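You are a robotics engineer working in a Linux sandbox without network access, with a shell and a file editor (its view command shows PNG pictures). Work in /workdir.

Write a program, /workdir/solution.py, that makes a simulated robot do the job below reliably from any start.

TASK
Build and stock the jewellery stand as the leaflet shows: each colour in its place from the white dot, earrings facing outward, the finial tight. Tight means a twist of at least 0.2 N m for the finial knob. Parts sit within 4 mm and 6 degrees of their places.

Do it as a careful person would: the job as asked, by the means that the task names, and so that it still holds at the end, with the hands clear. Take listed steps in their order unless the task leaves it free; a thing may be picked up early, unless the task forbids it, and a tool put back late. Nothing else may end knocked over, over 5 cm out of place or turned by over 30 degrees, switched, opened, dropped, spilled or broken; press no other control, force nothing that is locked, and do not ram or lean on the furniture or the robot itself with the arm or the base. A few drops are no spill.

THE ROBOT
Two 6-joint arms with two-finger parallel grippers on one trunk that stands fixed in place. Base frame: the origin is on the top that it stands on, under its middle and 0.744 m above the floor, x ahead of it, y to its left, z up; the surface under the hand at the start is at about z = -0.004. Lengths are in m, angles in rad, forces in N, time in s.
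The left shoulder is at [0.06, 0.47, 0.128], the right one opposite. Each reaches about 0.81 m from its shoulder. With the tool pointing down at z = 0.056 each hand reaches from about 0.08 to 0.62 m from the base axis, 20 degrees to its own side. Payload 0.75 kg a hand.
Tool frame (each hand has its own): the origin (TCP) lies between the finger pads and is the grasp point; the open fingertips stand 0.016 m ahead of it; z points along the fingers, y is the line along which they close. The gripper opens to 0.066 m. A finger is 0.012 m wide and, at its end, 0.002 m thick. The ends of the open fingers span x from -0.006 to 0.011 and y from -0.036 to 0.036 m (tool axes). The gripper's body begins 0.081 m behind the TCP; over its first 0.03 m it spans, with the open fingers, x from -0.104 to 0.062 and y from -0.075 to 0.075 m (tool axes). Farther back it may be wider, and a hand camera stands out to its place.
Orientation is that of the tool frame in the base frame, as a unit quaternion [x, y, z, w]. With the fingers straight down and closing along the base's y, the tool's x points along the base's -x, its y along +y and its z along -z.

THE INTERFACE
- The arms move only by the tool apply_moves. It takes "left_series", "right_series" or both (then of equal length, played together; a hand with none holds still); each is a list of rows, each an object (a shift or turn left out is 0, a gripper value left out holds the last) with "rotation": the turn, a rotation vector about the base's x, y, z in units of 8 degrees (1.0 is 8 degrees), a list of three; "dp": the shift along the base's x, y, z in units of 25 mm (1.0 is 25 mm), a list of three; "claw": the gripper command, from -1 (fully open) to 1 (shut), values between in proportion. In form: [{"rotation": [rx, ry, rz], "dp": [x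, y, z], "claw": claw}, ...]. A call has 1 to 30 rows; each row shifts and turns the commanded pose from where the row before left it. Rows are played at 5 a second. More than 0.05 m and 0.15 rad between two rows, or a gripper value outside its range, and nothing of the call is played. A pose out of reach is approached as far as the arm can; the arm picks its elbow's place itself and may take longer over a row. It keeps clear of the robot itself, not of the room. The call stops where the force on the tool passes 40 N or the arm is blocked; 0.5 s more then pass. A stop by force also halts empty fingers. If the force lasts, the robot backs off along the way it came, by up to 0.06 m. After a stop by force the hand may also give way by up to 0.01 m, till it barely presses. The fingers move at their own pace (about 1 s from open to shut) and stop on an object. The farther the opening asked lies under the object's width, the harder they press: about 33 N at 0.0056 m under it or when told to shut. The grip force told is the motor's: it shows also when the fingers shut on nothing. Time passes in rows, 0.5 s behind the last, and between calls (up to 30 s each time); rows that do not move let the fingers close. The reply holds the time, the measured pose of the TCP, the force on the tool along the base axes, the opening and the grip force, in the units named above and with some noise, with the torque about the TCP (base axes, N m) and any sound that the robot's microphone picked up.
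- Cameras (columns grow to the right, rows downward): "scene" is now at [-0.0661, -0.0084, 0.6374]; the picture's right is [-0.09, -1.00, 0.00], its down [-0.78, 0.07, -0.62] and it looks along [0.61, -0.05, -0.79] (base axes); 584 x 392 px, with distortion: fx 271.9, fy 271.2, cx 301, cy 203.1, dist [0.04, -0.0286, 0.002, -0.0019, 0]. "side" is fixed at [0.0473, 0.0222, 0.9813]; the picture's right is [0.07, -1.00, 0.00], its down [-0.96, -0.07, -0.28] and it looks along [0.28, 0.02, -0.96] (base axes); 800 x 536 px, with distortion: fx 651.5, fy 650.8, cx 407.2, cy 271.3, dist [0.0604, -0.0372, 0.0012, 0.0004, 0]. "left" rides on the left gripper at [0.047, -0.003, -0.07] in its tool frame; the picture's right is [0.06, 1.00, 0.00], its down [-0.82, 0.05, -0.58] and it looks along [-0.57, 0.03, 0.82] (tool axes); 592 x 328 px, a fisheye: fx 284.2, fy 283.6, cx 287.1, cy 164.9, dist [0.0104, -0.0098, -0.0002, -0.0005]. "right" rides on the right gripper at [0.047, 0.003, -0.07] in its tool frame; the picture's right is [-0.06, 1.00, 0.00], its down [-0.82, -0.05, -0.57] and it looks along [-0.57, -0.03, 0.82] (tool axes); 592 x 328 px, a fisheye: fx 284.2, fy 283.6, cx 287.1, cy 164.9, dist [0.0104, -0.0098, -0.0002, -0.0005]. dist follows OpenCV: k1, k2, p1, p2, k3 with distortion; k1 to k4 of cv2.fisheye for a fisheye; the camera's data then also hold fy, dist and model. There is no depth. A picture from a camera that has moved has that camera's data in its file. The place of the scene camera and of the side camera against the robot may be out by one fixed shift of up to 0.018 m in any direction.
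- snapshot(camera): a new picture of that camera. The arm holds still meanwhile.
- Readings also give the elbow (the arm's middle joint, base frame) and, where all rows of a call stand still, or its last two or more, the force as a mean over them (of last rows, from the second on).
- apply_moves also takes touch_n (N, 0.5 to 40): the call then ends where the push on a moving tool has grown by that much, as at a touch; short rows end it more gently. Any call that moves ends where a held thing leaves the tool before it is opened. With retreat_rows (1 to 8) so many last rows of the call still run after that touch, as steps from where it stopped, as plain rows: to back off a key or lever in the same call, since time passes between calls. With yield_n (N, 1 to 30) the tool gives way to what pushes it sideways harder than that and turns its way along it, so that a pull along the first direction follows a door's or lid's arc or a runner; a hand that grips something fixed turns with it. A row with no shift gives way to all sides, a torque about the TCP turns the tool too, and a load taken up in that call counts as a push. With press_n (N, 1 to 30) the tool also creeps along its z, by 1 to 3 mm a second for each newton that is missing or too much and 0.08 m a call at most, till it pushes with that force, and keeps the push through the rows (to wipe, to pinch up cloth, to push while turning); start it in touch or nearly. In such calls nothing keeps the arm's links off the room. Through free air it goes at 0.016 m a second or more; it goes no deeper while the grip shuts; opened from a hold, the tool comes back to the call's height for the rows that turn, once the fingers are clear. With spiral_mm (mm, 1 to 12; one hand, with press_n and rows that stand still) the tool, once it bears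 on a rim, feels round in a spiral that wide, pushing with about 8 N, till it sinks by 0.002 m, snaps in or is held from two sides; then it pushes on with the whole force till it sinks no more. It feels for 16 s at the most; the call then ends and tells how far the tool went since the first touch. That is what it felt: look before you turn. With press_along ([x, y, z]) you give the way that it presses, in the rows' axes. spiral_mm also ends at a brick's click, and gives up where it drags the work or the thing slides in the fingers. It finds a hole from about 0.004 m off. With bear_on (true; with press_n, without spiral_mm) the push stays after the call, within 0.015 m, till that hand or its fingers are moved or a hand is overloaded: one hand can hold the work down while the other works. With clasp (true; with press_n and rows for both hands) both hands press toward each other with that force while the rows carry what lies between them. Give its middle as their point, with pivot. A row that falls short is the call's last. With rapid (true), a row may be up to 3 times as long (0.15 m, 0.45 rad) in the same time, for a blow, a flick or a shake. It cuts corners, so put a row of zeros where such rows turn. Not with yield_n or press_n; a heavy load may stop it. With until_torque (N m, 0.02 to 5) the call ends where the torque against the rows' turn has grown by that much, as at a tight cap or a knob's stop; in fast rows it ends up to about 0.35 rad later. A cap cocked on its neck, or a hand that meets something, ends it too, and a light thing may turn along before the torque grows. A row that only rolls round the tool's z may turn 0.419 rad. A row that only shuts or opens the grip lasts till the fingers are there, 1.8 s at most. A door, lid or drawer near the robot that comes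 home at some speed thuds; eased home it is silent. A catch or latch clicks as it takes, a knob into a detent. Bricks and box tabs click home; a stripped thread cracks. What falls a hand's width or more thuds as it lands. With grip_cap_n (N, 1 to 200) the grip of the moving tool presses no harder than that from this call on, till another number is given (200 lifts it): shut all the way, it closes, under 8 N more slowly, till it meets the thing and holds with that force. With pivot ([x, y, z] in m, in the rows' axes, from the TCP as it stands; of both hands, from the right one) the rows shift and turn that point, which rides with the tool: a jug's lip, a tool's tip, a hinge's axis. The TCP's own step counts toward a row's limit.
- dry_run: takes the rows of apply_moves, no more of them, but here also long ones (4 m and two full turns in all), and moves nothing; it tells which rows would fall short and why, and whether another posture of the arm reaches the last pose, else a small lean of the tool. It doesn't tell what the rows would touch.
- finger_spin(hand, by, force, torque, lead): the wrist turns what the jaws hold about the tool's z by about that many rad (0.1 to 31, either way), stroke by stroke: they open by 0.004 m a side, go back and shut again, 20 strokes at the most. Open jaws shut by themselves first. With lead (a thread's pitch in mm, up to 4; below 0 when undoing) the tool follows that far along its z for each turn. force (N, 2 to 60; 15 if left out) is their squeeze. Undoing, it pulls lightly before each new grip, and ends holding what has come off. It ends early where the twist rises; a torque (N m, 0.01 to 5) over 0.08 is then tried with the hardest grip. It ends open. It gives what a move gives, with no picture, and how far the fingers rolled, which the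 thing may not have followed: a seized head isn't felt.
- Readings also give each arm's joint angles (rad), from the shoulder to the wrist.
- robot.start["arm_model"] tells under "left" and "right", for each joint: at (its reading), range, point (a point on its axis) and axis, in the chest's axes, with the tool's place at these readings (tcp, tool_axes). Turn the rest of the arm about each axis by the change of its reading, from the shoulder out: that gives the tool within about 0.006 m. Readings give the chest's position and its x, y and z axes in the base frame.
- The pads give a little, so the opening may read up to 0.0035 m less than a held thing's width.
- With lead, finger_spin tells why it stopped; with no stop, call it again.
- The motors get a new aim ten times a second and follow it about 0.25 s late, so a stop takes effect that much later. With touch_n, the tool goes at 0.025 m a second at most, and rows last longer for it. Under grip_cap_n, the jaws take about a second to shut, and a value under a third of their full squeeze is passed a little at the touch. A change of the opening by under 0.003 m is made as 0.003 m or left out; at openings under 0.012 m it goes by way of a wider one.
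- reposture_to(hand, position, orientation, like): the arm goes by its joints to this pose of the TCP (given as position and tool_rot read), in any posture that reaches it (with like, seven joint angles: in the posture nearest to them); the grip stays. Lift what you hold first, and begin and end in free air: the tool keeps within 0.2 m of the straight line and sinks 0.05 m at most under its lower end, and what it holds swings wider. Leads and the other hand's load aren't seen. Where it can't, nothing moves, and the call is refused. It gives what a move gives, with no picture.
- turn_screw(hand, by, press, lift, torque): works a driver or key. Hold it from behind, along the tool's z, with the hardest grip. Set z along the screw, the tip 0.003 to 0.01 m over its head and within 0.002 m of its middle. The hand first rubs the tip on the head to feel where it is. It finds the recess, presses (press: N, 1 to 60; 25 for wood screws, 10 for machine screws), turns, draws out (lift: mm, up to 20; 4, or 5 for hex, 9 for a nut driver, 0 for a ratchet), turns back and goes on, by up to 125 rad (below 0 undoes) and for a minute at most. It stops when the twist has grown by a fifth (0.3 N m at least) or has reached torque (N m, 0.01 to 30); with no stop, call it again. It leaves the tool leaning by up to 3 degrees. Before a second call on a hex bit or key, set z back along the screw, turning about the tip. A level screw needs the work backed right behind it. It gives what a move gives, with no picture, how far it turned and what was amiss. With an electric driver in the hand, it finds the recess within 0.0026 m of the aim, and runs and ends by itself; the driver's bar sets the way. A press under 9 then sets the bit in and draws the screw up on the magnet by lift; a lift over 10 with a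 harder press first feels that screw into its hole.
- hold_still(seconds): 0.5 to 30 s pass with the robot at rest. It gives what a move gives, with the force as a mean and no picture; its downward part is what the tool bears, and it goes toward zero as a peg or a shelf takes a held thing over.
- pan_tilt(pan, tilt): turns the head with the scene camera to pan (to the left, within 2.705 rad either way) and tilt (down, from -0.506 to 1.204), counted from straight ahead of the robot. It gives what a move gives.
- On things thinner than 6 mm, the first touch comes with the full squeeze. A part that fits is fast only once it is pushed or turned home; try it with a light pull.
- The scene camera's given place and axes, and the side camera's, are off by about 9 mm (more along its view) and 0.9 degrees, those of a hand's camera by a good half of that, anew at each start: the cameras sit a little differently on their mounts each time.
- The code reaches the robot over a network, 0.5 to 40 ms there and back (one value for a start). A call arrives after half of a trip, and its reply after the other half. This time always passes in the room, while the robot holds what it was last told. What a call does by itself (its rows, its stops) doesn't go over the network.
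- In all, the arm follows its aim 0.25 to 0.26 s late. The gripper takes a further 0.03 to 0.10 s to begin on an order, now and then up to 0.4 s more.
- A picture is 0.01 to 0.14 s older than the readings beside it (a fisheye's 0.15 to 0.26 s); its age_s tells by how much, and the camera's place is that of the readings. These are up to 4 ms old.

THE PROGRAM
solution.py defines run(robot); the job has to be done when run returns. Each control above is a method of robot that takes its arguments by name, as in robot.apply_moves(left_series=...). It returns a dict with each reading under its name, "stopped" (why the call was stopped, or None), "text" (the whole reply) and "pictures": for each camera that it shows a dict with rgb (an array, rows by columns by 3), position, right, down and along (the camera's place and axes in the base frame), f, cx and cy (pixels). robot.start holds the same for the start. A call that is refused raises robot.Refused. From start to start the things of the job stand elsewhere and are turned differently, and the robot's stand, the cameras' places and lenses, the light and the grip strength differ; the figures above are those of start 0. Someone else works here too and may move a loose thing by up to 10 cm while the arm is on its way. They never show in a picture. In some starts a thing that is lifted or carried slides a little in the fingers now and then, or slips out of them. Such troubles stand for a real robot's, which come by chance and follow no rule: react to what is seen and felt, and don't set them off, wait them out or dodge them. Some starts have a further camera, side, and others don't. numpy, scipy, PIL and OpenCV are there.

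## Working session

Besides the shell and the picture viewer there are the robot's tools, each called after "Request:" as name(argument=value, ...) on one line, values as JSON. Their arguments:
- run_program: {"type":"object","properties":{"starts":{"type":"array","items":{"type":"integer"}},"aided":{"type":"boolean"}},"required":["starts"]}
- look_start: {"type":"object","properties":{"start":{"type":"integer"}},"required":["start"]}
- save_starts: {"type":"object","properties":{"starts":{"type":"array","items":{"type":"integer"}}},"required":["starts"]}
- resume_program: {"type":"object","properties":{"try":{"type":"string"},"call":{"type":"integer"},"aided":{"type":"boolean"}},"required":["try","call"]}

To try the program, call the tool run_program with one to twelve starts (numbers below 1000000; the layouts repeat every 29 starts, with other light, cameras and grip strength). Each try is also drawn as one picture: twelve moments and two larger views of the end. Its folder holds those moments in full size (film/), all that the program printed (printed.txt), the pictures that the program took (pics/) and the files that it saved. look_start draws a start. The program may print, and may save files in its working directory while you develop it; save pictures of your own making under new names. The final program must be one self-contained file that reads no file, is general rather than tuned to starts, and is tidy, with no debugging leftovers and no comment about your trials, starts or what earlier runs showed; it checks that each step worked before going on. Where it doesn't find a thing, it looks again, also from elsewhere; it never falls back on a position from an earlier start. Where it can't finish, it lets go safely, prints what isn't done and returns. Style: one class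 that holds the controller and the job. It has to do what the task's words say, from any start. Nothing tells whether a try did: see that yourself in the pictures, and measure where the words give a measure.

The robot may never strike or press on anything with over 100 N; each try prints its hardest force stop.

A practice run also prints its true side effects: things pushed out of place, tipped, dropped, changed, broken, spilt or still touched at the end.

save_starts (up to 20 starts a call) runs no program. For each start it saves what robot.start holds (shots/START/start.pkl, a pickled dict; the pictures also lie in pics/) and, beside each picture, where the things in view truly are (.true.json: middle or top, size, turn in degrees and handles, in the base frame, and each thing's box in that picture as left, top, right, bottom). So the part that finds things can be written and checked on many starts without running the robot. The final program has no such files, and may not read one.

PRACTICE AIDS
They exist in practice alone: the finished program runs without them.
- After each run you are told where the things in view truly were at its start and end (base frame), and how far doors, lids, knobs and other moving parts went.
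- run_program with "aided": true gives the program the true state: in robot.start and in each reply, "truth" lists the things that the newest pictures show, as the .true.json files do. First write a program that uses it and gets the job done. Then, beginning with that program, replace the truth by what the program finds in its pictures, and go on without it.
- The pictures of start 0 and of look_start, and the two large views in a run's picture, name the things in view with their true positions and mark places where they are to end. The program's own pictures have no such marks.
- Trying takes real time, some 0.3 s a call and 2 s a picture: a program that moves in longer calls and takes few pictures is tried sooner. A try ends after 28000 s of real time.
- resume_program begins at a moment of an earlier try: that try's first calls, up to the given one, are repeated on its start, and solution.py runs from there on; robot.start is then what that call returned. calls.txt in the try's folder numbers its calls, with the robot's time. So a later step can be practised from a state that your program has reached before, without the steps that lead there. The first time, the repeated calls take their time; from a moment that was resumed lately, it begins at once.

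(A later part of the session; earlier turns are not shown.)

```bash
cd /workdir; sed -n 520,1010p dev/core.py
```

```text
            step = np.linalg.solve(information + np.eye(6), A @ (weight * offset) - u)
        u = u + step
    there = strength * np.exp(-(offset - step @ A) ** 2)
    whiten = np.linalg.inv(root)
    return Record(twist=root @ u, information=whiten.T @ information @ whiten, surprise=norm(u),
                  share=there @ length / length.sum(), length=length.sum())


def table_grid(step):
    """Points over the part of the table that the arms can reach."""
    return np.mgrid[step / 2 - 0.05:0.7 + step / 2:step, step / 2 - 0.58:0.55 + step / 2:step, 0:1].reshape(3, -1).T


def spin(view, form, M):
    """The turn about its z that lays a round shape's holes best on dark patches."""
    marks, turns = form.edges[form.edges[:, 6] != 0], turn(2, np.linspace(-np.pi, np.pi, 60) / form.folds)
    pixels, normals, length = trace(view, M @ turns, marks)
    slope = sample(view.du, pixels).sum(2) * normals[..., 0] + sample(view.dv, pixels).sum(2) * normals[..., 1]
    return turns[(slope * length * (sample(view.free, pixels) > 0)).sum(1).argmax()]


def sweep(view, form, table, rest, period, far):
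    """Searches a whole view for a shape that rests on the table, whose pose in the camera's axes is given.

    Yields the likeliest poses on the table, best first, each with its covariance."""
    eye = inverse(table)[:3, 3]
    reach = extent(form, rest)
    blur = np.clip(0.06 * reach * view.focal[0] / eye[2], 0.7, 4)
    step, tile = 1.8 * blur * eye[2] / view.focal[0], 0.3 * eye[2]
    yaws = np.linspace(-period / 2, period / 2, int(0.7 * period * reach / step) + 1, endpoint=False)
    offsets = np.mgrid[-tile / 2:tile / 2:step, -tile / 2:tile / 2:step, 0:1].reshape(3, -1).T
    blurred, spots = cv2.GaussianBlur(view.grain, (0, 0), blur), np.zeros((0, 5))
    for centre in table_grid(tile):
        if norm(centre - eye) > far:
            continue
        shifts = offsets[sample(view.free, project(view, carry(table, centre + offsets))) > 0]
        scores = []
        for M in table @ frame(centre) @ turn(2, yaws) @ rest if len(shifts) else ():
            edges = visible(form, M)
            edges = edges[::1 + len(edges) // 60]
            pixels, normals, length = trace(view, M, edges)
            flow = (project(view, carry(M, edges[:, :3]) + 1e-4 * table[:3, :3].T[:, None]) - pixels) / 1e-4
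            scores.append(agreement(blurred, pixels + np.tensordot(shifts, flow, 1), normals, length))
        if scores:
            spots = np.vstack([spots, np.c_[centre + shifts, yaws[np.argmax(scores, 0)], np.max(scores, 0)]])
    while len(spots):
        spot = spots[spots[:, 4].argmax()]
        spots = spots[norm(spots[:, :3] - spot[:3]) > 4.5 * step]
        pose = frame(spot[:3]) @ turn(2, spot[3]) @ rest
        shifts = np.vstack([np.hypot(0.7 * step, 1.5 * MM) * np.eye(2, 3), 0.045 * eye[2] * (eye - spot[:3])]) @ pose[:3, :3]
        spread = np.diag([0.5 * MM] * 3 + [0.7 * DEG] * 3) ** 2
        spread[:3, :3] += shifts.T @ shifts
        spread[3:, 3:] += np.outer(rest[2, :3], rest[2, :3]) * (1.5 * step / reach) ** 2
        yield pose, spread


def best_shift(views, form, pose, shifts):
    """The pose, shifted to where the shape lies best on the strange edges of all views, and its score there."""
    scores = -1.0 * (carry(pose, form.edges[:, :3])[:, 2].min() + shifts[:, 2] < -0.05 * form.height - 0.004)
    for view in views:
        M = view.table @ pose
        edges = visible(form, M)
        pixels, normals, length = trace(view, M, edges[::1 + len(edges) // 50])
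        moved = project(view, carry(view.table, pose[:3, 3] + pose[:3, 2] * form.height / 2 + shifts))
        moved = np.float32(moved - moved[len(moved) // 2])
        scores += agreement(view.blurred, np.float32(pixels) + moved[:, None], normals, length)
    return frame(shifts[scores.argmax()]) @ pose, scores.max() / len(views)


def tumble(views, form, places, rng):
    """Searches several views together for a shape that may lie anyhow, near one of the places."""
    density, poses = 1, []
    for view in views:
        busy = cv2.GaussianBlur(norm(view.grain) ** 2, (0, 0), min(800 * form.radius, 25))
        density = density * (0.03 + sample(busy, project(view, carry(view.table, places))))
    for _ in range(min(7, len(places))):
        place = places[density.argmax()]
        density[abs(places - place).max(1) < 0.035] = 0
        turns = Rotation.from_quat(rng.normal(size=(int(8000 * max(form.height, 2 * form.radius)), 4)))
        poses += list(frame(place, turns.as_matrix()) @ frame(-form.edges[:, :3].mean(0)))
    for step, count, blur, keep in ((5 * MM, 5, 3, 60), (2 * MM, 3, 2, 20), (MM, 2, 1, 5), (MM / 2, 2, 0.7, 1)):
        for view in views:
            view.blurred = cv2.GaussianBlur(view.grain, (0, 0), blur)
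        shifts = (np.indices([2 * count + 1] * 3).reshape(3, -1).T - count) * step
        ranked = sorted((best_shift(views, form, pose, shifts) for pose in poses), key=lambda result: -result[1])
        middle, swing = frame(UP * form.height / 2), step / max(form.height, 2 * form.radius)
        poses = [pose @ middle @ motion(np.r_[0, 0, 0, rng.normal(size=3) * 1.5 * swing * (k > 0)]) @ inverse(middle)
                 for pose, _ in ranked[:keep] for k in range(20)]
    return ranked[0][0]


# The job, as the leaflet shows it. Angles count from the base's x, with the white dot at 270 degrees.

LARGE = {"leaflet": 1, "base": 1, "block": 1, "rack": 1, "tier": 1, "sign": 1, "post": 1}
SMALL = {"cone": 4, "ring": 4, "finial": 1}
NEAR = 0.33
CARD_COLOURS = {"green": (75, 130, 50), "blue": (45, 85, 150), "purple": (105, 50, 130),
                "yellow": (205, 165, 30), "orange": (210, 105, 25), "red": (175, 35, 35)}
RING_COLOURS = {"yellow": (215, 175, 65), "red": (180, 60, 45), "teal": (85, 120, 103), "white": (230, 215, 195)}


def grasp(height, width, tilts, ways=range(0, 360, 15), corner=0, edgewise=False):
    """A way to hold a part: the height and its width there (mm), and the tool's orientations (degrees).

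    With corner, tilted fingers hold it higher up, so that their corners reach no lower than upright ones.
    Edgewise, the very fingertips lift a card that lies flat, with too little force to bend it."""
    turns = approaches(sorted({sign * tilt for tilt in tilts for sign in (-1, 1)}), ways)
    heights = height + corner * abs(turns[..., 2, :1] * turns[..., 2, 2:3])
    pads = frame((UP * heights - 4.5 * edgewise * turns[..., :3, 2]) * MM) @ turns
    return Record(height=height * MM, width=width * MM, pads=pads, edgewise=edgewise, round=len(ways) > 4)


GRASPS = {"card": [grasp(56.5, 3, range(0, 61, 10), (0, 180), corner=4.8),
                   *(grasp(height, 40, (80, 90, 100), (90, 270), edgewise=True) for height in (30, 20, 40, 10, 50))],
          "post": [grasp(158, 12.2, range(0, 131, 10), range(0, 360, 90))],
          "tier": [grasp(50, 26, range(0, 91, 10))],
          "cone": [grasp(29, 14.8, range(0, 111, 10)), grasp(13, 24.9, range(120, 161, 10)),
                   grasp(3, 7.6, range(100, 161, 10))],
          "ring": [grasp(8.5, 23.3, range(0, 81, 10))],
          "sign": [grasp(16, 22, range(0, 81, 10), (0, 180))],
          "finial": [grasp(21, 26.8, range(0, 161, 10))]}
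PECKS = np.array([(0, 0, 0)] + [0.55 * MM * np.sqrt(k) * turn(2, 2.4 * k)[:3, 0] for k in range(14)])
CLEAR = 0.013
MEETING = (0.25, 0, 0.3)

# The sign of the hand's tilt at which its camera does not show a long part's foot.
BLIND_TILT = {"card": 1, "post": -1}


def part(kind, colour, parent, angle, radius, height, depth):
    """A part: its kind and colour, what it sits on, its place there (degrees, mm), and how deep it goes in."""
    place = turn(2, angle * DEG) @ frame((radius * MM, 0, height * MM)) @ turn(2, 90 * DEG * (kind == "card"))
    return Record(kind=kind, colour=colour, parent=parent, place=place, depth=depth * MM,
                  name=colour + " " + kind if colour else kind)


PEGS = (135, 45, 315, 225)
PARTS = [*(part("card", colour, "base", a, 71.9, 10.2, 15) for colour, a in zip(CARD_COLOURS, (60, 120, 180, 0, 300, 240))),
         part("post", None, "base", 0, 0, 6.5, 18),
         part("tier", None, "post", 0, 0, 102.6, 88.4),
         *(part("cone", None, "tier", a, 43.9, 1.8, 10) for a in PEGS),
         *(part("ring", colour, "tier", a, 43.9, 17.8, 34) for colour, a in zip(RING_COLOURS, PEGS)),
         part("sign", None, "post", 0, 0, 165.2, 26),
         part("finial", None, "post", 0, 0, 196, 4.8)]

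# The twist (N m) that the finial must take beyond the wrist's friction.
TIGHT = 0.22

# How far (mm, degrees) a thing may have been nudged on the table, have slid in the fingers, or sit off its seat.
NUDGE, SLIDE = (5, 5, 0, 0, 0, 6), (3, 0.2, 3, 1, 8, 1)
PLAY = {**dict.fromkeys(GRASPS, (0.5, 0.5, 0.5, 0.5, 0.5, 1)), "card": (0.6, 0.5, 0.4, 2.5, 0.7, 1),
        "ring": (0.9, 0.9, 0.5, 1, 1, 0), "finial": (0.7, 0.7, 2, 0.5, 0.5, 0)}


class StandBuilder:
    """The controller and the job. A step that cannot be done raises RuntimeError, and is tried anew."""

    def __init__(self, robot):
        self.robot, self.reading = robot, robot.start
        self.rng, self.task, self.setbacks, self.tight = np.random.default_rng(0), None, 0, False
        self.clear()

    # What is known: the filter and what the cameras tell it.

    def clear(self):
        """Begins with no knowledge but that of the robot's own build."""
        self.state, self.covariance = np.zeros(0), np.zeros((0, 0))
        self.size = self.new_states([0.035])
        self.state[self.size] = 0.97
        self.table = Record(parent=None, index=self.new_states([0.008]))
        self.head = Record(parent=None, index=self.new_states([0.01] * 6 + [1 * DEG] * 3))
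        self.arms = [self.new_arm(name) for name in ("left", "right")]
        self.things, self.active = [], None
        self.cells = np.array([cell for cell in table_grid(0.01) if 0.08 < norm(cell) < 0.78])
        self.suspicion, self.hints, self.decoys, self.lost = np.zeros(len(self.cells)), [], [], None
        self.new_thing("trunk", self.table, frame(), [0] * 6)
        self.new_thing("neck", self.table, turn(1, -11 * DEG), [0] * 6)
        for arm in self.arms:
            self.new_thing("pedestal", self.table, frame(arm.shoulder[:3, 3] * [1, 1, 0]), [0] * 6)

    def new_states(self, sigma):
        index = len(self.state) + np.arange(len(sigma))
        self.state = np.pad(self.state, (0, len(sigma)))
        self.covariance = np.pad(self.covariance, (0, len(sigma)))
        self.covariance[index, index] = np.square(sigma)
        return index

    def new_arm(self, name):
        """An arm; its states are the joints' offsets, its own mount and its camera's mount."""
        model = self.robot.start["arm_model"][name]
        mirror = np.sign(model["axis"][0][2])
        sigma = np.repeat([1 * DEG, 2.2 * DEG, 4 * MM, 0.5 * DEG, 4 * MM, 8 * MM, 0.5 * DEG], [3, 3, 3, 3, 2, 1, 3])
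        arm = Record(name=name, parent=None, index=self.new_states(sigma), held=None, unsure=1,
                     signs=np.array([mirror, 1, 1, mirror, 1, mirror]), q=None, mount=None,
                     shoulder=frame(np.add(model["point"][1], self.reading["chest position"])))
        self.read(arm)
        arm.command, arm.waits = arm.q - droop(arm.q), PARKED * arm.signs
        return arm

    def read(self, arm):
        """Takes over the newest readings; the tool's position refines the coarser joint angles."""
        q = np.array(self.reading[arm.name + "_joint angles"])[JOINTS] * arm.signs
        tips = links(arm.shoulder, q + np.eye(7, 6, -1) * 1e-4)[-1][:, :3, 3]
        J = (tips[1:] - tips[0]) / 1e-4
        q += J @ np.linalg.solve(J.T @ J + 0.01 * np.eye(3), self.reading[arm.name + "_position"] - tips[0])
        if arm.q is not None:
            self.covariance[arm.index[:6], arm.index[:6]] += 0.001 ** 2 * abs(q - arm.q)
        arm.q, arm.opening, arm.squeeze = q, self.reading[arm.name + "_opening"], self.reading[arm.name + "_gripper_force"]
        arm.force = np.array(self.reading.get(arm.name + "_mean force", self.reading[arm.name + "_wrist_force"]))

    @property
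    def scale(self):
        return self.state[self.size[0]]

    def links(self, arm, q, state=None):
        """Where an arm's links truly are at the joint readings q."""
        x = (self.state if state is None else state)[..., arm.index]
        return links(arm.shoulder @ motion(x[..., 6:12]), q + x[..., :6])

    def joints(self, arm, pose):
        """The joint readings at which the tool truly has a pose."""
        x = self.state[arm.index]
        return joints(inverse(arm.shoulder @ motion(x[6:12])) @ pose) - x[:6]

    def pose(self, thing, state=None):
        """Where a thing, the table or an arm's tool truly is."""
        x = (self.state if state is None else state)[..., thing.index]
        if thing is self.table:
            return frame(x * UP)
        if thing.parent is None:
            return self.links(thing, thing.q, state)[-1]
        return self.pose(thing.parent, state) @ thing.pivot @ motion(x) @ thing.offset

    def eye(self, view, state=None):
        """Where the camera of a view truly was."""
        x = (self.state if state is None else state)[..., view.owner.index]
        if view.owner is self.head:
            return frame(x[..., :3]) @ view.mount @ motion(x[..., 3:])
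        return self.links(view.owner, view.q, state)[-1] @ view.mount @ motion(x[..., 12:18])

    def attach(self, thing, parent, pose, sigma, pivot=None):
        """From now on the thing rides on parent; it is at pose, give or take sigma (mm, degrees) about pivot."""
        pivot = frame(pose[:3, 3]) if pivot is None else pivot
        thing.parent, thing.pivot, thing.offset = parent, inverse(self.pose(parent)) @ pivot, inverse(pivot) @ pose
        self.state[thing.index] = self.covariance[thing.index] = self.covariance[:, thing.index] = 0
        self.doubt(thing, sigma)

    def doubt(self, thing, sigma):
        self.covariance[thing.index, thing.index] += (np.array(sigma) * np.repeat([MM, DEG], 3)) ** 2

    def new_thing(self, kind, parent, pose, sigma):
        thing = Record(kind=kind, form=RESTS[kind][0][0], index=self.new_states([0] * 6), colour=None,
                       evidence=0, seat=None, fitted=None, fallen=False)
        self.attach(thing, parent, pose, sigma)
        self.things.append(thing)
        return thing

    def snap(self, arm=None):
        """A new view from an arm's camera, or else from the head's."""
        name = arm.name if arm else "scene"
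        picture = self.robot.snapshot(camera=name)["pictures"][name]
        view = make_view(picture)
        view.owner, view.mount, view.time = arm or self.head, camera_pose(picture), self.reading["time"]
        if arm:
            view.q, view.mount = arm.q, inverse(links(arm.shoulder, arm.q)[-1]) @ view.mount
            if arm.mount is None and not self.measure_fingers(view):
                return view
            arm.mount = view.mount @ motion(self.state[arm.index[12:18]])
            finger = FINGER_HULL + [0, arm.opening / 2, 0]
            view.free[grown(silhouette(view, carry(inverse(arm.mount), [finger, finger * [1, -1, 1]])), 3)] = 0
        view.grain = grain(view)
        return view

    def measure_fingers(self, view):
        """The fingers in a hand camera's picture tell how the camera sits on its mount."""
        arm, edges = view.owner, []
        for side in (-1, 1):
            points = (FINGER_EDGE + [0, arm.opening / 2 / MM, 0]) * [1, side, 1]
            edges += [line(a, b, 1.5, -side) for a, b in zip(points, points[1:])]
        form = shape(9, 1, boxes=[(1, 1, -200, -199)], marks=edges)
        fingers = Record(kind="fingers", form=form, index=self.new_states([0] * 6))
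        self.attach(fingers, arm, self.pose(arm), [0.25] * 6)
        view.grain, merits = grain(view), {}
        for depth in np.arange(-4, 5) * 0.005:
            self.state[arm.index[14]] = depth
            found = self.match(view, fingers)
            merits[depth] = found.share - 0.03 * found.surprise
        self.state[arm.index[14]] = max(merits, key=merits.get)
        return self.measure(view, fingers, 0.65)

    def match(self, view, thing):
        """Fits a thing to a view, within what the filter holds possible."""
        index, link = [self.size, view.owner.index], thing
        while link:
            index, link = index + [link.index], link.parent
        index = np.unique(np.concatenate(index))
        states = np.tile(self.state, (len(index) + 1, 1))
        states[1 + np.arange(len(index)), index] += 1e-5
        M = inverse(self.eye(view, states)) @ self.pose(thing, states)
        if thing.kind != "fingers":
            M[:, :3, 3] /= states[:, self.size]
        J = twist(inverse(M[0]) @ M[1:]) / 1e-5
        cross = self.covariance[:, index] @ J
        spread = J.T @ cross[index] + np.diag(np.repeat([0.1 * MM, 0.1 * DEG], 3) ** 2)
        found = fit(view, thing.form, M[0], spread, () if thing.kind == "whole" else self.screens(view, thing), self.rng)
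        found.cross, found.spread, found.share = cross, spread, found.share * (found.surprise < 5)
        return found

    def glimpse(self, view, thing, moved):
        """Fits a thing to a view as if it might have moved by about that much, and lets the filter learn nothing."""
        before = self.covariance.copy()
        self.doubt(thing, moved)
        found, self.covariance = self.match(view, thing), before
        return found

    def measure(self, view, thing, least=0.45, moved=None):
        """Lets the filter learn from a thing in a view, if enough of its edges are there. Tells whether they are,
        or gives None if it is out of view.

        With moved, it also tries whether the thing, or what it stands on, has moved by about that much."""
        found = self.match(view, thing)
        if moved is not None:
            before = self.covariance.copy()
            self.doubt(self.root(thing), moved)
            other = self.match(view, thing)
            if other.share > max(found.share, least, 0.42) + 0.06:
                found = other
            else:
                self.covariance = before
        if found.share > least:
            self.state += found.cross @ np.linalg.solve(found.spread, found.twist)
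            gain = np.linalg.solve(np.eye(6) + found.information @ found.spread, found.information)
            self.covariance -= found.cross @ (gain + gain.T) @ found.cross.T / 2
        return bool(found.share > least) if found.length else None

    def root(self, thing):
        """The thing that stands on the table, or is held, and carries this one."""
        return self.root(thing.parent) if thing.parent and thing.parent.parent else thing

    def as_seen(self, view, thing):
        """A thing's pose in a camera's axes, as if it had its nominal size."""
        M = inverse(self.eye(view)) @ self.pose(thing)
        M[:3, 3] /= self.scale
        return M

    def sized(self, pose):
        return frame(pose[..., :3, 3] * self.scale, pose[..., :3, :3])

    def screens(self, view, thing):
        """The things that may hide this one: their solids and their poses as seen."""
        things = [thing] + [t for t in self.things if t is not thing]
        M = np.array([self.as_seen(view, t) for t in things])
        sizes = np.array([(t.form.radius, t.form.height / 2) for t in things])
        middles = M[:, :3, 3] + M[:, :3, 2] * sizes[:, 1:]
        widths = np.arcsin(np.minimum(norm(sizes) / norm(middles), 1))
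        near = unit(middles) @ unit(middles[0]) > np.cos(widths + widths[0])
        return [(t.form.solids, A) for t, A, n in zip(things, M, near) if n and t is not thing]

    # Moving the arms.

    def balls(self, arm, q, gap):
        """Centres and radii of balls that cover an arm, and what it holds, at joint readings q."""
        _, upper, fore, _, _, tool = self.links(arm, q)
        finger = FINGER_BALLS + [0, gap / 2, 0, 0]
        hand = np.vstack([finger, finger * [1, -1, 1, 1], HAND_BALLS])
        if arm.held:
            edges = arm.held.form.edges
            points = carry(self.grip(arm), edges[::1 + len(edges) // 30, :3] * self.scale)
            hand = np.vstack([hand, np.c_[points, np.zeros(len(points))]])
        along = np.outer([0.05, 0.11, 0.17, 0.23, 0.29], UP)
        centres = [carry(tool, hand[:, :3]), carry(fore, along), carry(upper, along[2:])]
        return np.concatenate(centres, -2), np.r_[hand[:, 3], [0.06] * 8]

    def room(self, arm, q, gap, ignore=(), floor=0.03, enough=0.04):
        """The free distance round an arm for each row of joint readings, up to enough.

        Furniture may stand beyond the farthest part, so the room ends there."""
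        centres, radii = self.balls(arm, q, gap)
        poses = [self.pose(thing) for thing in self.things]
        far = max([0.65] + [M[0, 3] + 0.09 for thing, M in zip(self.things, poses) if thing.kind in GRASPS])
        free = centres[..., 2] - radii - self.pose(self.table)[2, 3]
        free = np.minimum(free - np.where(free > 0, floor, 0.03), far - centres[..., 0] - radii).clip(None, enough)
        for thing, M in zip(self.things, poses):
            if thing is not arm.held and all(thing is not t for t in ignore):
                form = thing.form
                near = norm(centres - M[:3, 3] - M[:3, 2] * form.height / 2) - radii < \
                    np.hypot(form.radius, form.height / 2) + enough
                near[..., -3:] &= thing.kind != "pedestal"
                points = carry(inverse(M), centres[near]) / self.scale
                gaps = distance(form.solids, points) * self.scale - np.broadcast_to(radii, near.shape)[near]
                free[near] = np.minimum(free[near], gaps)
        others, sizes = self.balls(self.other(arm), self.other(arm).waits, WIDEST)
        gaps = cdist(centres.reshape(-1, 3), [HEAD, *others[sizes > 0.012]]) - [0.2, *sizes[sizes > 0.012]]
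        return np.minimum(free, gaps.min(1).reshape(free.shape) - radii).min(-1)

    def other(self, arm):
        return self.arms[arm is self.arms[0]]

    def grip(self, arm):
        """The pose of the held thing in the tool's axes."""
        return inverse(self.pose(arm)) @ self.pose(arm.held)

    def play(self, arm, commands, gap=None, **options):
        """Commands a list of joint angles, a row each. Tells whether the call ran to its end."""
        poses = links(arm.shoulder, np.vstack([arm.command, *commands]))[-1]
        shifts, turns = np.diff(poses[:, :3, 3], axis=0), twist(poses[1:] @ inverse(poses[:-1]))[:, 3:]
        rows = []
        for shift, rotation in zip(shifts.round(8), turns.round(8)):
            n = int(max(norm(shift) / 0.049, norm(rotation) / 0.148)) + 1
            rows += [{"dp": list(shift / n / 0.025), "rotation": list(rotation / n / (8 * DEG))} for _ in range(n)]
        if gap is not None:
            rows[0]["claw"] = float(np.clip(1 - 2 * gap / WIDEST, -1, 1))
        for first in range(0, len(rows), 30):
            self.take(self.robot.apply_moves(**{arm.name + "_series": rows[first:first + 30]}, **options))
            if self.reading["stopped"] or "out of reach" in self.reading["text"]:
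                arm.command, arm.unsure = arm.q - droop(arm.q), 1
                self.check_hold(arm)
                return False
        arm.command = np.array(commands[-1])
        return True

    def take(self, reading):
        self.reading = reading
        for arm in self.arms:
            self.read(arm)

    def follow(self, arm, path, gap=None, free=True, **options):
        """Moves through a list of joint readings, allowing for the joints' droop and friction."""
        commands, last, lag = [], arm.q, 0
        for q in path:
            lag, last = np.clip(lag + (q - last) / 0.0015, -1, 1), q
            commands.append(q - droop(q) + lag * FRICTION_LAG)
        arrived = self.play(arm, commands + commands[-1:] * 3, gap, **options)
        if arrived and free and arm.force[2] < 8:
            arm.command += arm.unsure * (arm.q - path[-1])
            arm.unsure = max(0.3, arm.unsure * 0.7)
        return arrived

    def straight(self, arm, start, goal, step):
        """Joint readings along a straight way of the tool between two poses."""
        move = twist(inverse(start) @ goal)
        count = int(max(norm(move[:3]), 0.15 * norm(move[3:])) / step) + 1
        return self.joints(arm, start @ motion(np.outer(np.arange(1, count + 1) / count, move)))

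    def slide(self, arm, goal, step=0.01, **options):
        """Moves the tool straight to a pose."""
        path = self.straight(arm, self.pose(arm), goal, step)
        if slack(path).min() < -0.1:
            raise RuntimeError("the " + arm.name + " arm cannot reach")
        return self.follow(arm, path, **options)

    def spaced(self, arm, stops, step=0.04):
        """Joint angles along straight runs between stops, about step apart at the tool."""
        path = []
        for a, b in zip(stops, stops[1:]):
            poses = links(arm.shoulder, np.linspace(a, b, 7))[-1]
            moves = 6 * twist(inverse(poses[:-1]) @ poses[1:])
            count = max(norm(moves[:, :3]).max(), 0.29 * norm(moves[:, 3:]).max(), 0.2 * abs(b - a).max()) / step
            path += list(np.linspace(a, b, int(count) + 2)[1:])

    def travel(self, arm, goal, gap=None):
        """Goes through free air to the joint readings goal."""
        if self.active not in (None, arm):
            self.park()
        gap = None if arm.held else gap
        self.active, widest = arm, max(arm.opening, gap or 0)
        ends = np.array([arm.q, goal])
        tips, rooms = self.links(arm, ends)[-1][:, :3, 3], self.room(arm, ends, widest)

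        def is_free(a, b):
            run = self.spaced(arm, [a, b], 0.025)
            away = norm(self.links(arm, run)[-1][:, None, :3, 3] - tips)
            return (self.room(arm, run, widest) > np.minimum(0.035, (rooms - 0.004 + 0.15 * away).min(1))).all()

        bends = ends
        for attempt in range(1, 400):
            if is_free(*bends):
                break
            detour = ends + self.rng.normal(size=(2, 6)) * 0.3 * (attempt > 6)
            detour[:, 1] -= 0.1 * (attempt % 7)
            bends = [new if is_free(end, new) else old for end, old, new in zip(ends, bends, detour.clip(LOWER, UPPER))]
        else:
            raise RuntimeError("no free way for the " + arm.name + " arm")
        bends = [bend for bend, end in zip(bends, ends) if (bend != end).any()]
        *path, before, _ = arm.q, *self.spaced(arm, [arm.q, *bends, goal])
        if not self.follow(arm, path[1:] + [goal + (before - goal) * rest for rest in (1, 0.4, 0.1, 0)], gap):
            raise RuntimeError("the " + arm.name + " arm was stopped on its way")

    def park(self):
        """One arm works at a time, while the other waits."""
```

```bash
cd /workdir; sed -n 1010,1480p dev/core.py
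```

```text
        """One arm works at a time, while the other waits."""
        if self.active:
            self.travel(self.active, self.active.waits)
        self.active = None

    def viewpoints(self, arm, point, distances):
        """Joint readings, clear of everything, from which a hand's camera sees a point beyond the fingers."""
        sight = arm.mount[:3, 3] + np.outer(distances, [-np.sin(0.33), 0, np.cos(0.33)])
        poses = frame(point) @ approaches(np.arange(-60, 61, 10))[:, :, None] @ frame(-sight)
        q = self.joints(arm, poses.reshape(-1, 4, 4))
        q = q[slack(q) > 0.1]
        return q[self.room(arm, q, WIDEST) > 0.036]

    def look_at(self, point, distance, whim=0.0, side=(0, 0, 0), slant=0.65, arms=None):
        """Takes a hand's camera to a slanting view of a point, from the given side if it can.

        With whim it picks the place more freely."""
        options = []
        for arm in arms or self.arms:
            q = self.viewpoints(arm, point, distance * np.array([1, 1.2, 1.5]))
            rays = (self.links(arm, q)[-1] @ arm.mount)[:, :3, 3] - point
            cost = 4 * abs(np.arccos(unit(rays)[:, 2]) - slant) + 3 * norm(rays) / distance + 0.3 * norm(q - arm.q)
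            cost += 0.1 / slack(q) + whim * self.rng.random(len(q)) + 3 * self.hidden(point + 0.12 * rays, rays)
            cost += 3 * bool(arm.held) - 5 * unit(rays * [1, 1, 0]) @ side
            options += [(c, arm, joints) for c, joints in zip(cost, q)]
        if not options:
            raise RuntimeError("no view of the place at %.2f, %.2f" % tuple(point[:2]))
        _, arm, q = min(options, key=lambda option: option[0])
        self.travel(arm, q, WIDEST)
        return self.snap(arm)

    def hidden(self, points, rays):
        """Which of the rays from these points are blocked by some thing."""
        result = np.zeros(len(rays), bool)
        for thing in self.things:
            M = inverse(self.pose(thing)) / self.scale
            result |= blocked(thing.form.solids, carry(M, points), rays @ M[:3, :3].T)
        return result

    # Finding the parts.

    def every(self, kind):
        return [thing for thing in self.things if thing.kind == kind]

    def the(self, kind):
        return max(self.every(kind), key=lambda thing: thing.evidence)

    def loose(self, kinds):
        return [thing for thing in self.things if thing.kind in kinds and thing.parent is self.table]

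    def assembly(self, thing):
        """The things that move together with this one."""
        return [t for t in self.things if self.root(t) is self.root(thing)]

    def middle(self, thing):
        return carry(self.pose(thing), [UP * thing.form.height / 2 * self.scale])[0]

    def colours(self, view, M, points):
        """The tints at those points of a shape at M that the fingers leave free."""
        pixels = project(view, carry(M, points))
        return tint(sample(view.colour, pixels))[sample(view.free, pixels) == 255]

    def candidates(self, view, kind):
        """The places at which a view seems to show a kind of thing on the table."""
        table = self.as_seen(view, self.table)
        eye = inverse(table)[:3, 3]
        for form, rest, period in RESTS[kind]:
            for pose, spread in islice(sweep(view, form, table, rest, period, NEAR if kind in SMALL else 2), 12):
                found = fit(view, form, table @ pose, spread, (), self.rng)
                if kind in ("base", "tier"):
                    pose = pose @ motion(found.twist)
                    pose = pose @ spin(view, form, table @ pose)
                    found = fit(view, form, table @ pose, spread / 9, (), self.rng)
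                pose = pose @ motion(found.twist)
                M, ray = table @ pose, eye - pose[:3, 3]
                if found.share < 0.38 or found.length < 0.75 * trace(view, M, visible(form, M))[2].sum() \
                        or kind in SMALL and unit(ray)[2] > 0.96:
                    continue
                found.mask = body = silhouette(view, [carry(M, corners(solid)) for solid in form.solids])
                found.foot = silhouette(view, [carry(M, corners(solid)) for solid in form.solids if solid[3] < 0.025])
                found.kind, found.form, found.colour = kind, form, None
                if kind == "ring":
                    rim = np.median(self.colours(view, M, RING_RIM), 0)
                    found.colour = min(RING_COLOURS, key=lambda name: norm(rim - tint(RING_COLOURS[name])))
                    body = body & ~silhouette(view, [carry(M, RING_HOLE)])
                oversize = (rest - pose)[2, 3] / ray[2]
                found.pose = frame(ray * oversize) @ pose
                looks = plainness(view, body) - abs(oversize) if kind == "leaflet" else 0.5 + 0.5 * standing_out(view, body)
                quality = found.share * looks
                letdowns = sum(k == kind and norm(place - found.pose[:3, 3]) < 0.04 for k, place in self.decoys)
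                found.evidence = (quality - 0.2) * np.sqrt(found.mask.sum()) * 0.7 ** letdowns
                found.faint = quality < 0.34 and kind in SMALL
                if quality > 0.23 and norm(found.pose[:3, 3]) < (0.9 if kind == "leaflet" else 0.8):
                    yield found

    def recurs(self, view, found):
        """A faint find draws more looks, and counts once three views have shown it at the same place."""
        place = found.pose[:3, 3]
        self.hints.append(Record(kind=found.kind, place=place, time=view.time))
        count = len({hint.time for hint in self.hints if hint.kind == found.kind and norm(hint.place - place) < 0.006})
        self.suspicion[norm(self.cells - place).argmin()] = 0.04 * (count < 3)
        return count > 2

    def discover(self, view, kinds):
        """Searches a view for loose things of some kinds, and takes note of them. Gives those that it shows."""
        others = [t for t in self.things if t.kind not in kinds or t.parent is not self.table]
        taken = silhouette(view, [carry(self.as_seen(view, t), corners(s)) for t in others for s in t.form.solids])
        shown = []
        for found in sorted((f for kind in kinds for f in self.candidates(view, kind)), key=lambda f: -f.evidence):
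            if taken[found.foot > 0].mean() < 0.4 and sum(t.kind == found.kind for t in shown) < kinds[found.kind] \
                    and (not found.faint or self.recurs(view, found)):
                taken |= found.mask
                shown.append(self.note(view, found))
        view.taken = taken
        return shown

    def note(self, view, found):
        """Enters a find, unless the thing there is better known already."""
        pose = self.pose(self.table) @ self.sized(found.pose)
        middle = carry(pose, [UP * found.form.height / 2])[0]
        if found.kind in SMALL:
            same = [thing for thing in self.loose(SMALL)
                    if norm((self.middle(thing) - middle)[:2]) < (0.03 if thing.kind == found.kind == "cone" else 0.022)]
        else:
            same = self.loose([found.kind])
        self.things = [t for t in self.things if all(t is not double for double in same[1:])]
        thing = same[0] if same else self.new_thing(found.kind, self.table, pose, [0] * 6)
        if found.evidence > thing.evidence:
            twins = pose @ turn(2, np.arange(found.form.folds) * 2 * np.pi / found.form.folds)
            thing.kind, thing.form, thing.colour, thing.evidence = found.kind, found.form, found.colour, found.evidence
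            aside = 3 if view.fisheye else 15
            if lean(pose) < 0.1:
                yaw = heading(twins[(twins[:, :, 0] @ self.pose(thing)[:, 0]).argmax(), :, 0])
                self.attach(thing, self.table, frame(pose[:3, 3]) @ turn(2, yaw), [aside, aside, 0.1, 0.1, 0.1, 3])
            else:
                self.attach(thing, self.table, pose, [aside, aside, 0.5, 1, 1, 4])
        if thing.kind != "leaflet":
            self.measure(view, thing)
        return thing

    def gaze(self, pan, tilt):
        self.park()
        self.take(self.robot.pan_tilt(pan=pan, tilt=tilt))
        return self.snap()

    def overview(self, kinds):
        """Finds large things with the head's camera, and the spots where small ones may be."""
        for pan, tilt in ((0, 0.92), (0.4, 0.8), (-0.4, 0.8), (0.6, 1.15), (-0.6, 1.15)):
            view = self.gaze(pan, tilt)
            for thing in self.loose(kinds):
                thing.evidence = 0
            shown = [thing.kind for thing in self.discover(view, {kind: 1 for kind in kinds})]
            if pan == 0:
                hues = tint(view.colour) * [1, 1, 2]
                spots = norm(cv2.GaussianBlur(hues, (0, 0), 2) - cv2.GaussianBlur(hues, (0, 0), 6))
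                spots[grown(view.taken, 5)] = 0.015
                self.suspicion = sample(spots, project(view, carry(self.as_seen(view, self.table), self.cells + UP * 0.01)))
                self.suspicion = np.clip(self.suspicion, 0.005, 0.05) / (1 + (norm(self.cells - [0.3, 0, 0]) / 0.4) ** 4)
            kinds = [kind for kind in kinds if kind not in shown]
            if not kinds:
                return
        if set(kinds) - {"block", "leaflet"}:
            raise RuntimeError("not found: " + ", ".join(kinds))

    def survey(self, point, whim):
        """Looks for small things round a point from close by. Gives those that are seen."""
        cells = carry(self.pose(self.table), (self.cells + UP * 0.01) * self.scale)
        self.suspicion[norm((cells - point)[:, :2]) < 0.03] *= 0.2
        view = self.look_at(point, 0.19, whim)
        rays = self.eye(view)[:3, 3] - cells
        inside = sample(cv2.erode(view.free, np.ones((35, 35))), project(view, carry(inverse(self.eye(view)), cells)))
        self.suspicion[(inside > 0) & (norm(rays) < NEAR - 0.04) & (unit(rays)[:, 2] < 0.94)] *= 0.2
        return self.discover(view, SMALL)

    def strange(self, view):
        """Takes faint edges, and those of known things, out of a view."""
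        for thing in self.loose(("base", "rack", "block")):
            self.measure(view, thing, 0.5)
        known, view.table = np.zeros_like(view.free), self.as_seen(view, self.table)
        for thing in self.things:
            M = self.as_seen(view, thing)
            edges = visible(thing.form, M)
            dashes = project(view, carry(M, edges[:, None, :3] + edges[:, None, 3:6] * [[-3 * MM], [3 * MM]]))
            cv2.polylines(known, dashes.round().astype(np.int32), False, 1, 4)
            if thing.kind not in ("base", "rack", "block", "tier"):
                known |= silhouette(view, [carry(M, corners(solid)) for solid in thing.form.solids])
        view.grain *= (norm(view.grain) * (known == 0) / 1.4)[..., None]
        return view

    def rummage(self, part, point, reach):
        """Looks round a point from three sides for a part that may lie anyhow, then round the likeliest find."""
        form, near = SHAPES[part.kind], norm((self.cells - point / self.scale)[:, :2])
        self.suspicion[near < 0.07] *= 0.2
        levels = np.arange(np.clip(point[2] - 0.01, 0.01, 0.12), 0.17, 0.01)
        places = (self.cells[near < reach, None] + np.outer(levels, UP)).reshape(-1, 3)
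        places = places[np.minimum(self.clearance(places, self.things), places[:, 2]) < 0.035]
        for distance, start in ((0.28, 60), (0.17 + form.height / 2, 0)):
            sides = turn(2, (start + np.arange(3) * 120) * DEG)[:, :3, 0]
            views = [self.strange(self.look_at(point, distance, 1, side)) for side in sides]
            pose = tumble(views, form, places, self.rng)
            places = carry(pose, [form.edges[:, :3].mean(0)])
            point = carry(self.pose(self.table), places * self.scale)[0]
        self.note_fallen(part, pose, views)

    def note_fallen(self, part, pose, views):
        """Enters a part that lies anyhow, with its axes as nearly upright as its shape allows, if two views show it."""
        form = SHAPES[part.kind]
        if part.kind in ("card", "ring", "sign") and pose[2, 2] < 0:
            pose = pose @ flips(form)[2]
        if part.kind == "tier":
            pose = pose @ spin(views[0], form, views[0].table @ pose)
        elif form.folds > 2 and lean(pose) > 0.3:
            pose = pose @ turn(2, heading(pose[2]))
        thing = self.new_thing(part.kind, self.table, self.pose(self.table) @ self.sized(pose), [0.7] * 3 + [1.5] * 3)
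        thing.colour, thing.evidence, thing.fallen = part.colour, np.inf, True
        if [self.measure(view, thing, 0.48) for view in views].count(True) < 2:
            self.things.pop()

    def clearance(self, points, things):
        """How far points, given in the table's axes at nominal size, are from the nearest of some things."""
        points = carry(self.pose(self.table), points * self.scale)
        return np.min([distance(t.form.solids, carry(inverse(self.pose(t)), points) / self.scale) for t in things], 0)

    def search(self, parts):
        """Looks where a thing was lost, and at the likeliest spots, until there is one for each of these parts."""
        names = [part.name for part in parts]
        for attempt in range(30 if parts[0].kind in SMALL and self.setbacks < 4 else 6):
            missing = [part for part in parts if len(self.spares(part)) < names.count(part.name)]
            if not missing:
                return
            kind, spot = missing[0].kind, self.cells[self.suspicion.argmax()] * self.scale + UP * 0.01
            with suppress(RuntimeError):
                if self.lost is None or kind in SMALL and attempt % 3:
                    self.survey(spot, whim=0.5 + 0.1 * attempt)
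                elif attempt == (6 if kind in SMALL else 1):
                    self.overview([kind] if kind in LARGE else [])
                    self.suspect(self.lost)
                elif attempt:
                    self.rummage(missing[0], spot, self.rng.uniform(0.09, 0.18))
                else:
                    self.rummage(missing[0], self.lost, 0.17 if self.lost[2] < 0.08 else 0.09)

    def calibrate(self, arm):
        """Learns an arm's errors by looking at the base in very different postures."""
        base, weights, views = self.the("base"), np.array([2, 1.5, 1.5, 1, 1, 0.6]), []
        for roll in (0.8, -0.8, 1.6, -1.6):
            self.snap(arm)
            if arm.mount is not None:
                break
            self.travel(arm, (PARKED + [0.4, 0.3, 0, 0, -0.3, roll]) * arm.signs, WIDEST)
        else:
            raise RuntimeError("the " + arm.name + " camera does not show the fingers")
        q = self.viewpoints(arm, self.middle(base), [0.24, 0.3, 0.36])
        q = q[abs(q[:, 5]) < 2.3]
        stops = [q[norm((q - np.median(q, 0)) * weights).argmin()]]
        while len(stops) < 8:
            stops.append(q[norm((q[:, None] - stops) * weights).min(1).argmax()])
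        while stops:
            self.travel(arm, stops.pop(0), WIDEST)
            view = self.snap(arm)
            if self.measure(view, base, 0.55):
                views.append(view)
            stops.sort(key=lambda stop: norm((stop - arm.q) * weights))
        if len(views) < 5:
            raise RuntimeError("the base is not where it was seen")
        self.find_dot(views)

    def find_dot(self, views):
        """Turns the base's axes so that the white dot lies where the leaflet has it."""
        base, turns = self.the("base"), turn(2, np.arange(6) * 60 * DEG)
        tints = [np.vstack([self.colours(view, self.as_seen(view, base) @ M, DOT) for view in views]) for M in turns]
        base.offset = base.offset @ turns[np.argmin([np.median(t @ [1, 1, -1]) if len(t) else 9 for t in tints])]

    def whole(self, view, thing):
        """A stand-in for a thing together with all that it carries, made of the edges that a view can show."""
        M = inverse(self.as_seen(view, thing))
        edges = [placed(M @ A, visible(t.form, A, self.screens(view, t)))
                 for t in self.assembly(thing) for A in [self.as_seen(view, t)]]
        form = Record(solids=np.zeros((0, 5)), edges=np.vstack(edges), flanks=np.zeros((0, 8)), crease=1)
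        return Record(**{**vars(thing), "kind": "whole", "form": form})

    def sight(self, view, thing, least=0.5, moved=NUDGE, play=0.4):
        """Measures all that moves together with a thing: as a whole, which may have moved, and then part by part.

        Tells whether it is there. The large parts may have turned on each other by about play degrees."""
        members = sorted(self.assembly(thing), key=lambda member: -member.form.radius)
        if len(members) < 2:
            return self.measure(view, thing, least, moved) if members else None
        root = self.root(thing)
        for member in members:
            self.doubt(member, np.array([0.3, 0.3, 0, 0, 0, play]) * (member.kind in LARGE))
        for sigma in (moved, (1, 1, 0, 0, 0, moved[5])):
            whole = self.whole(view, root)
            found = self.glimpse(view, whole, sigma)
            if found.share > max(self.match(view, whole).share, 0.3) + 0.05:
                self.state[root.index] += found.cross[root.index] @ np.linalg.solve(found.spread, found.twist)
                self.doubt(root, [1, 1, 0, 0, 0, 1])
        for member in members:
            self.measure(view, member, 0.5)
        found = self.match(view, self.whole(view, root))
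        return bool(found.share > least - 0.05) if found.length else None

    def relocate(self, thing):
        """Searches the head's picture, round where a thing was, for it together with all that it carries."""
        view = self.gaze(float(self.pose(thing)[1, 3]), 0.92)
        spread = np.diag(np.array([12, 12, 2, 1, 1, 10]) * np.repeat([MM, DEG], 3)) ** 2
        for steps in (np.arange(-3, 4) * 0.03, [0]):
            M, whole = self.as_seen(view, thing), self.whole(view, thing).form
            starts = [frame((x, y, 0)) @ turn(2, yaw) for x in steps for y in steps for yaw in (-0.15, 0.15)]
            start, found = max(((start, fit(view, whole, M @ start, spread, (), self.rng)) for start in starts),
                               key=lambda result: result[1].share)
            move = motion(twist(start @ motion(found.twist)) * [1, 1, 0, 0, 0, 1])
            self.attach(thing, self.table, self.pose(thing) @ self.sized(move), [4, 4, 0.1, 0.1, 0.1, 3])

    def confirm(self, thing):
        """Looks at a large thing from close by, and finds it again if it has been moved."""
        for attempt in range(6):
            view = self.look_at(self.middle(thing), 0.26, whim=attempt)
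            if self.sight(view, thing, 0.55 - 0.02 * attempt, (8, 8, 0, 0, 0, 12), play=2):
                return
            if len(self.assembly(thing)) > 1:
                self.relocate(thing)
                continue
            thing.evidence = 0
            self.decoys.append((thing.kind, self.pose(thing)[:3, 3] / self.scale))
            if attempt % 2 or not self.discover(view, {thing.kind: 1}):
                self.overview([thing.kind])
        raise RuntimeError("the " + thing.kind + " cannot be made out")

    def spares(self, part):
        """The things that can serve as this part, the surest first."""
        things = [t for t in self.every(part.kind) if t.colour == part.colour and not t.fitted]
        return sorted(things, key=lambda thing: -thing.evidence)

    def is_there(self, thing):
        """Looks at a thing from close by, and tells whether it is still where it was."""
        standing = not thing.seat and not thing.fallen
        if standing and thing.kind in LARGE:
            with suppress(RuntimeError):
                self.confirm(thing)
                return True
            return False
        self.doubt(thing, PLAY[thing.kind])
        for whim in (0, 2, 4):
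            if standing:
                if any(seen is thing for seen in self.survey(self.middle(thing), whim)):
                    return True
            elif self.measure(self.look_at(self.middle(thing), 0.19, whim), thing):
                return True
            elif thing.seat and not whim:
                self.confirm(self.root(thing))
        return False

    def suspect(self, point):
        self.suspicion += 0.05 / (1 + (norm((self.cells - point / self.scale)[:, :2]) / 0.1) ** 3)

    def forget(self, thing):
        """Gives a thing up, and notes where it would land if it fell straight down."""
        fall = np.linspace(self.middle(thing), self.middle(thing) * [1, 1, 0], 40)
        self.things = [t for t in self.things if t is not thing]
        self.lost = fall[(np.minimum(self.clearance(fall / self.scale, self.things), fall[:, 2]) < 0.015).argmax()]
        self.suspect(self.lost)

    def read_rack(self):
        """Finds the cards in the rack, their colours, and the side that their earrings hang on."""
        rack, flip, cards = self.the("rack"), turn(2, np.pi), []
        self.confirm(rack)
        for slot in RACK_SLOTS:
            cards.append(self.new_thing("card", rack, self.pose(rack) @ self.sized(slot), [0.7, 0.7, 0.3, 2, 2, 1]))
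            cards[-1].seat = Record(parent=rack, place=slot, depth=0.015)
        heads, votes = [[] for _ in cards], np.zeros(len(cards))
        front = self.pose(rack)[:3, 1] * -np.sign(self.pose(rack)[0, 1])
        for attempt in range(10):
            view = self.look_at(self.middle(cards[abs(votes).argmin()]) / 2 + self.middle(rack) / 2, 0.24, attempt, front)
            self.measure(view, rack)
            for k, card in enumerate(cards):
                if self.measure(view, card):
                    M = self.as_seen(view, card)
                    vote, head = earrings(view, M) - earrings(view, M @ flip), self.colours(view, M, CARD_HEAD)
                    if vote and len(head):
                        heads[k].append(np.median(head, 0))
                        votes[k] += vote
            if abs(votes).min() > 0.7:
                break
        else:
            raise RuntimeError("the cards cannot be made out")
        misfit = norm(np.array([np.median(head, 0) for head in heads])[:, None] - tint(list(CARD_COLOURS.values())))
        for card, vote, index in zip(cards, votes, linear_sum_assignment(misfit ** 2)[1]):
            card.colour, card.offset = list(CARD_COLOURS)[index], card.offset if vote > 0 else card.offset @ flip
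        rack.form = shape(5, 2, boxes=[RACK_BOX])

    def prepare(self):
        self.clear()
        for arm in self.arms:
            self.follow(arm, self.spaced(arm, [arm.q, arm.q - [0, 0.25, 0, 0, 0, 0], PARKED * arm.signs]), WIDEST)
        self.overview(list(LARGE))
        for arm in self.arms:
            self.calibrate(arm)
        self.overview([kind for kind in LARGE if kind != "base"])
        self.search([part for part in PARTS if part.kind in SMALL])
        for thing in self.loose(("post", "tier", "sign")):
            self.is_there(thing)
        self.read_rack()

    # Choosing how to hold a part.

    def seat(self, part):
        return Record(parent=self.the(part.parent), place=part.place, depth=part.depth)

    def place(self, seat):
        return self.pose(seat.parent) @ self.sized(seat.place)

    def gap(self, grasp):
        """The opening with which the fingers go round a part."""
        return grasp.width * self.scale + CLEAR * (0.6 if grasp.edgewise else 1)

    def rise(self, thing, seat):
        """How far the hand must go up to have the part, or else the open fingers, clear."""
        return max(seat.depth if seat else 0, thing.form.height - GRASPS[thing.kind][0].height) + 0.02

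    def holds(self, thing, grasp):
        """The tool poses of a grasp in the part's axes, for each of the part's twin poses."""
        return (self.sized(grasp.pads) @ frame(-PAD)).reshape(thing.form.folds, -1, 4, 4)

    def effort(self, arm, thing, grasp, tools, rise):
        """How awkward it is to come down to each of these tool poses; infinite where it cannot be done."""
        q = np.array([self.joints(arm, raised(tools, up)) for up in (0, rise / 2, rise)])
        spare, cost, slant = slack(q).min(0), np.full(tools.shape[:-2], np.inf), abs(tools[..., 2, 1])
        able = (spare > 0.01) & (abs(q[2] - q[0]).max(-1) < 0.9) & (slant < 0.75) & (tools[..., 2, 2] < 0.2)
        held, arm.held = arm.held, None
        room = self.room(arm, q[:, able], self.gap(grasp), [thing], floor=-0.007).min(0)
        tilt, arm.held = np.arccos(-tools[able][:, 2, 2].clip(-1, 1)), held
        cramp = np.interp(room / MM, [-1, 4, 6, 12, 40], [20, 3, 2, 1, 0.3], left=np.inf)
        cost[able] = 0.08 / spare[able] + cramp + 2 * tilt ** 2 + 12 * slant[able]
        return cost

    def efforts(self, thing, pose, seat):
        """The efforts for a part at a pose: by arm, by twin pose, and by hold through all its grasps."""
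        costs, rise = [], self.rise(thing, seat)
        for grasp in GRASPS[thing.kind]:
            holds = self.holds(thing, grasp)
            blind = holds[..., 2, 0] * BLIND_TILT.get(thing.kind, 0) > 0.05
            extra = 1.5 * blind + ((np.inf if seat else 8) if grasp.edgewise else 0)
            costs.append([self.effort(arm, thing, grasp, pose @ holds, rise) + extra for arm in self.arms])
        return np.concatenate(costs, 2)

    def spots(self, thing, rest):
        """Seats on free spots of the table, for a part that is to rest there in a given way."""
        spots = self.rng.permutation(self.cells[norm((self.cells - [0.32, 0, 0]) * [1, 0.55, 1]) < 0.22])[::5]
        free = self.clearance(spots, [t for t in self.things if t is not thing]) - extent(thing.form, rest)
        return [Record(parent=self.table, place=frame(spots[k]) @ turn(2, 2.4 * n) @ rest, depth=0)
                for n, k in enumerate(np.argsort(-np.minimum(free, 0.04), kind="stable")[:24]) if free[k] > 0.005]

    def halts(self, thing):
        """Free seats, and spots on the table, where a part can be set down and taken anew."""
        seats = [self.seat(part) for part in PARTS if part.kind == thing.kind in ("card", "cone")]
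        if thing.kind == "card":
            seats += [Record(parent=self.the("rack"), place=slot, depth=0.015) for slot in RACK_SLOTS]
            seats += [Record(parent=s.parent, place=s.place @ turn(2, np.pi), depth=s.depth) for s in seats]
        taken = np.array([self.pose(t)[:3, 3] for t in self.things if t is not thing])
        seats = [seat for seat in seats if norm(taken - self.place(seat)[:3, 3]).min() > 0.01]
        for _, rest, _ in RESTS[thing.kind]:
            if thing.kind != "card" and (lean(rest) < 0.1 or lean(self.pose(thing)) > 0.3):
                seats += self.spots(thing, rest)
        return seats

    def leg(self, start, end):
        """The effort of a move for each way to take the part, given the efforts at its two ends."""
        return start + end.min(1, keepdims=True)

    def plan(self, thing, seat):
```

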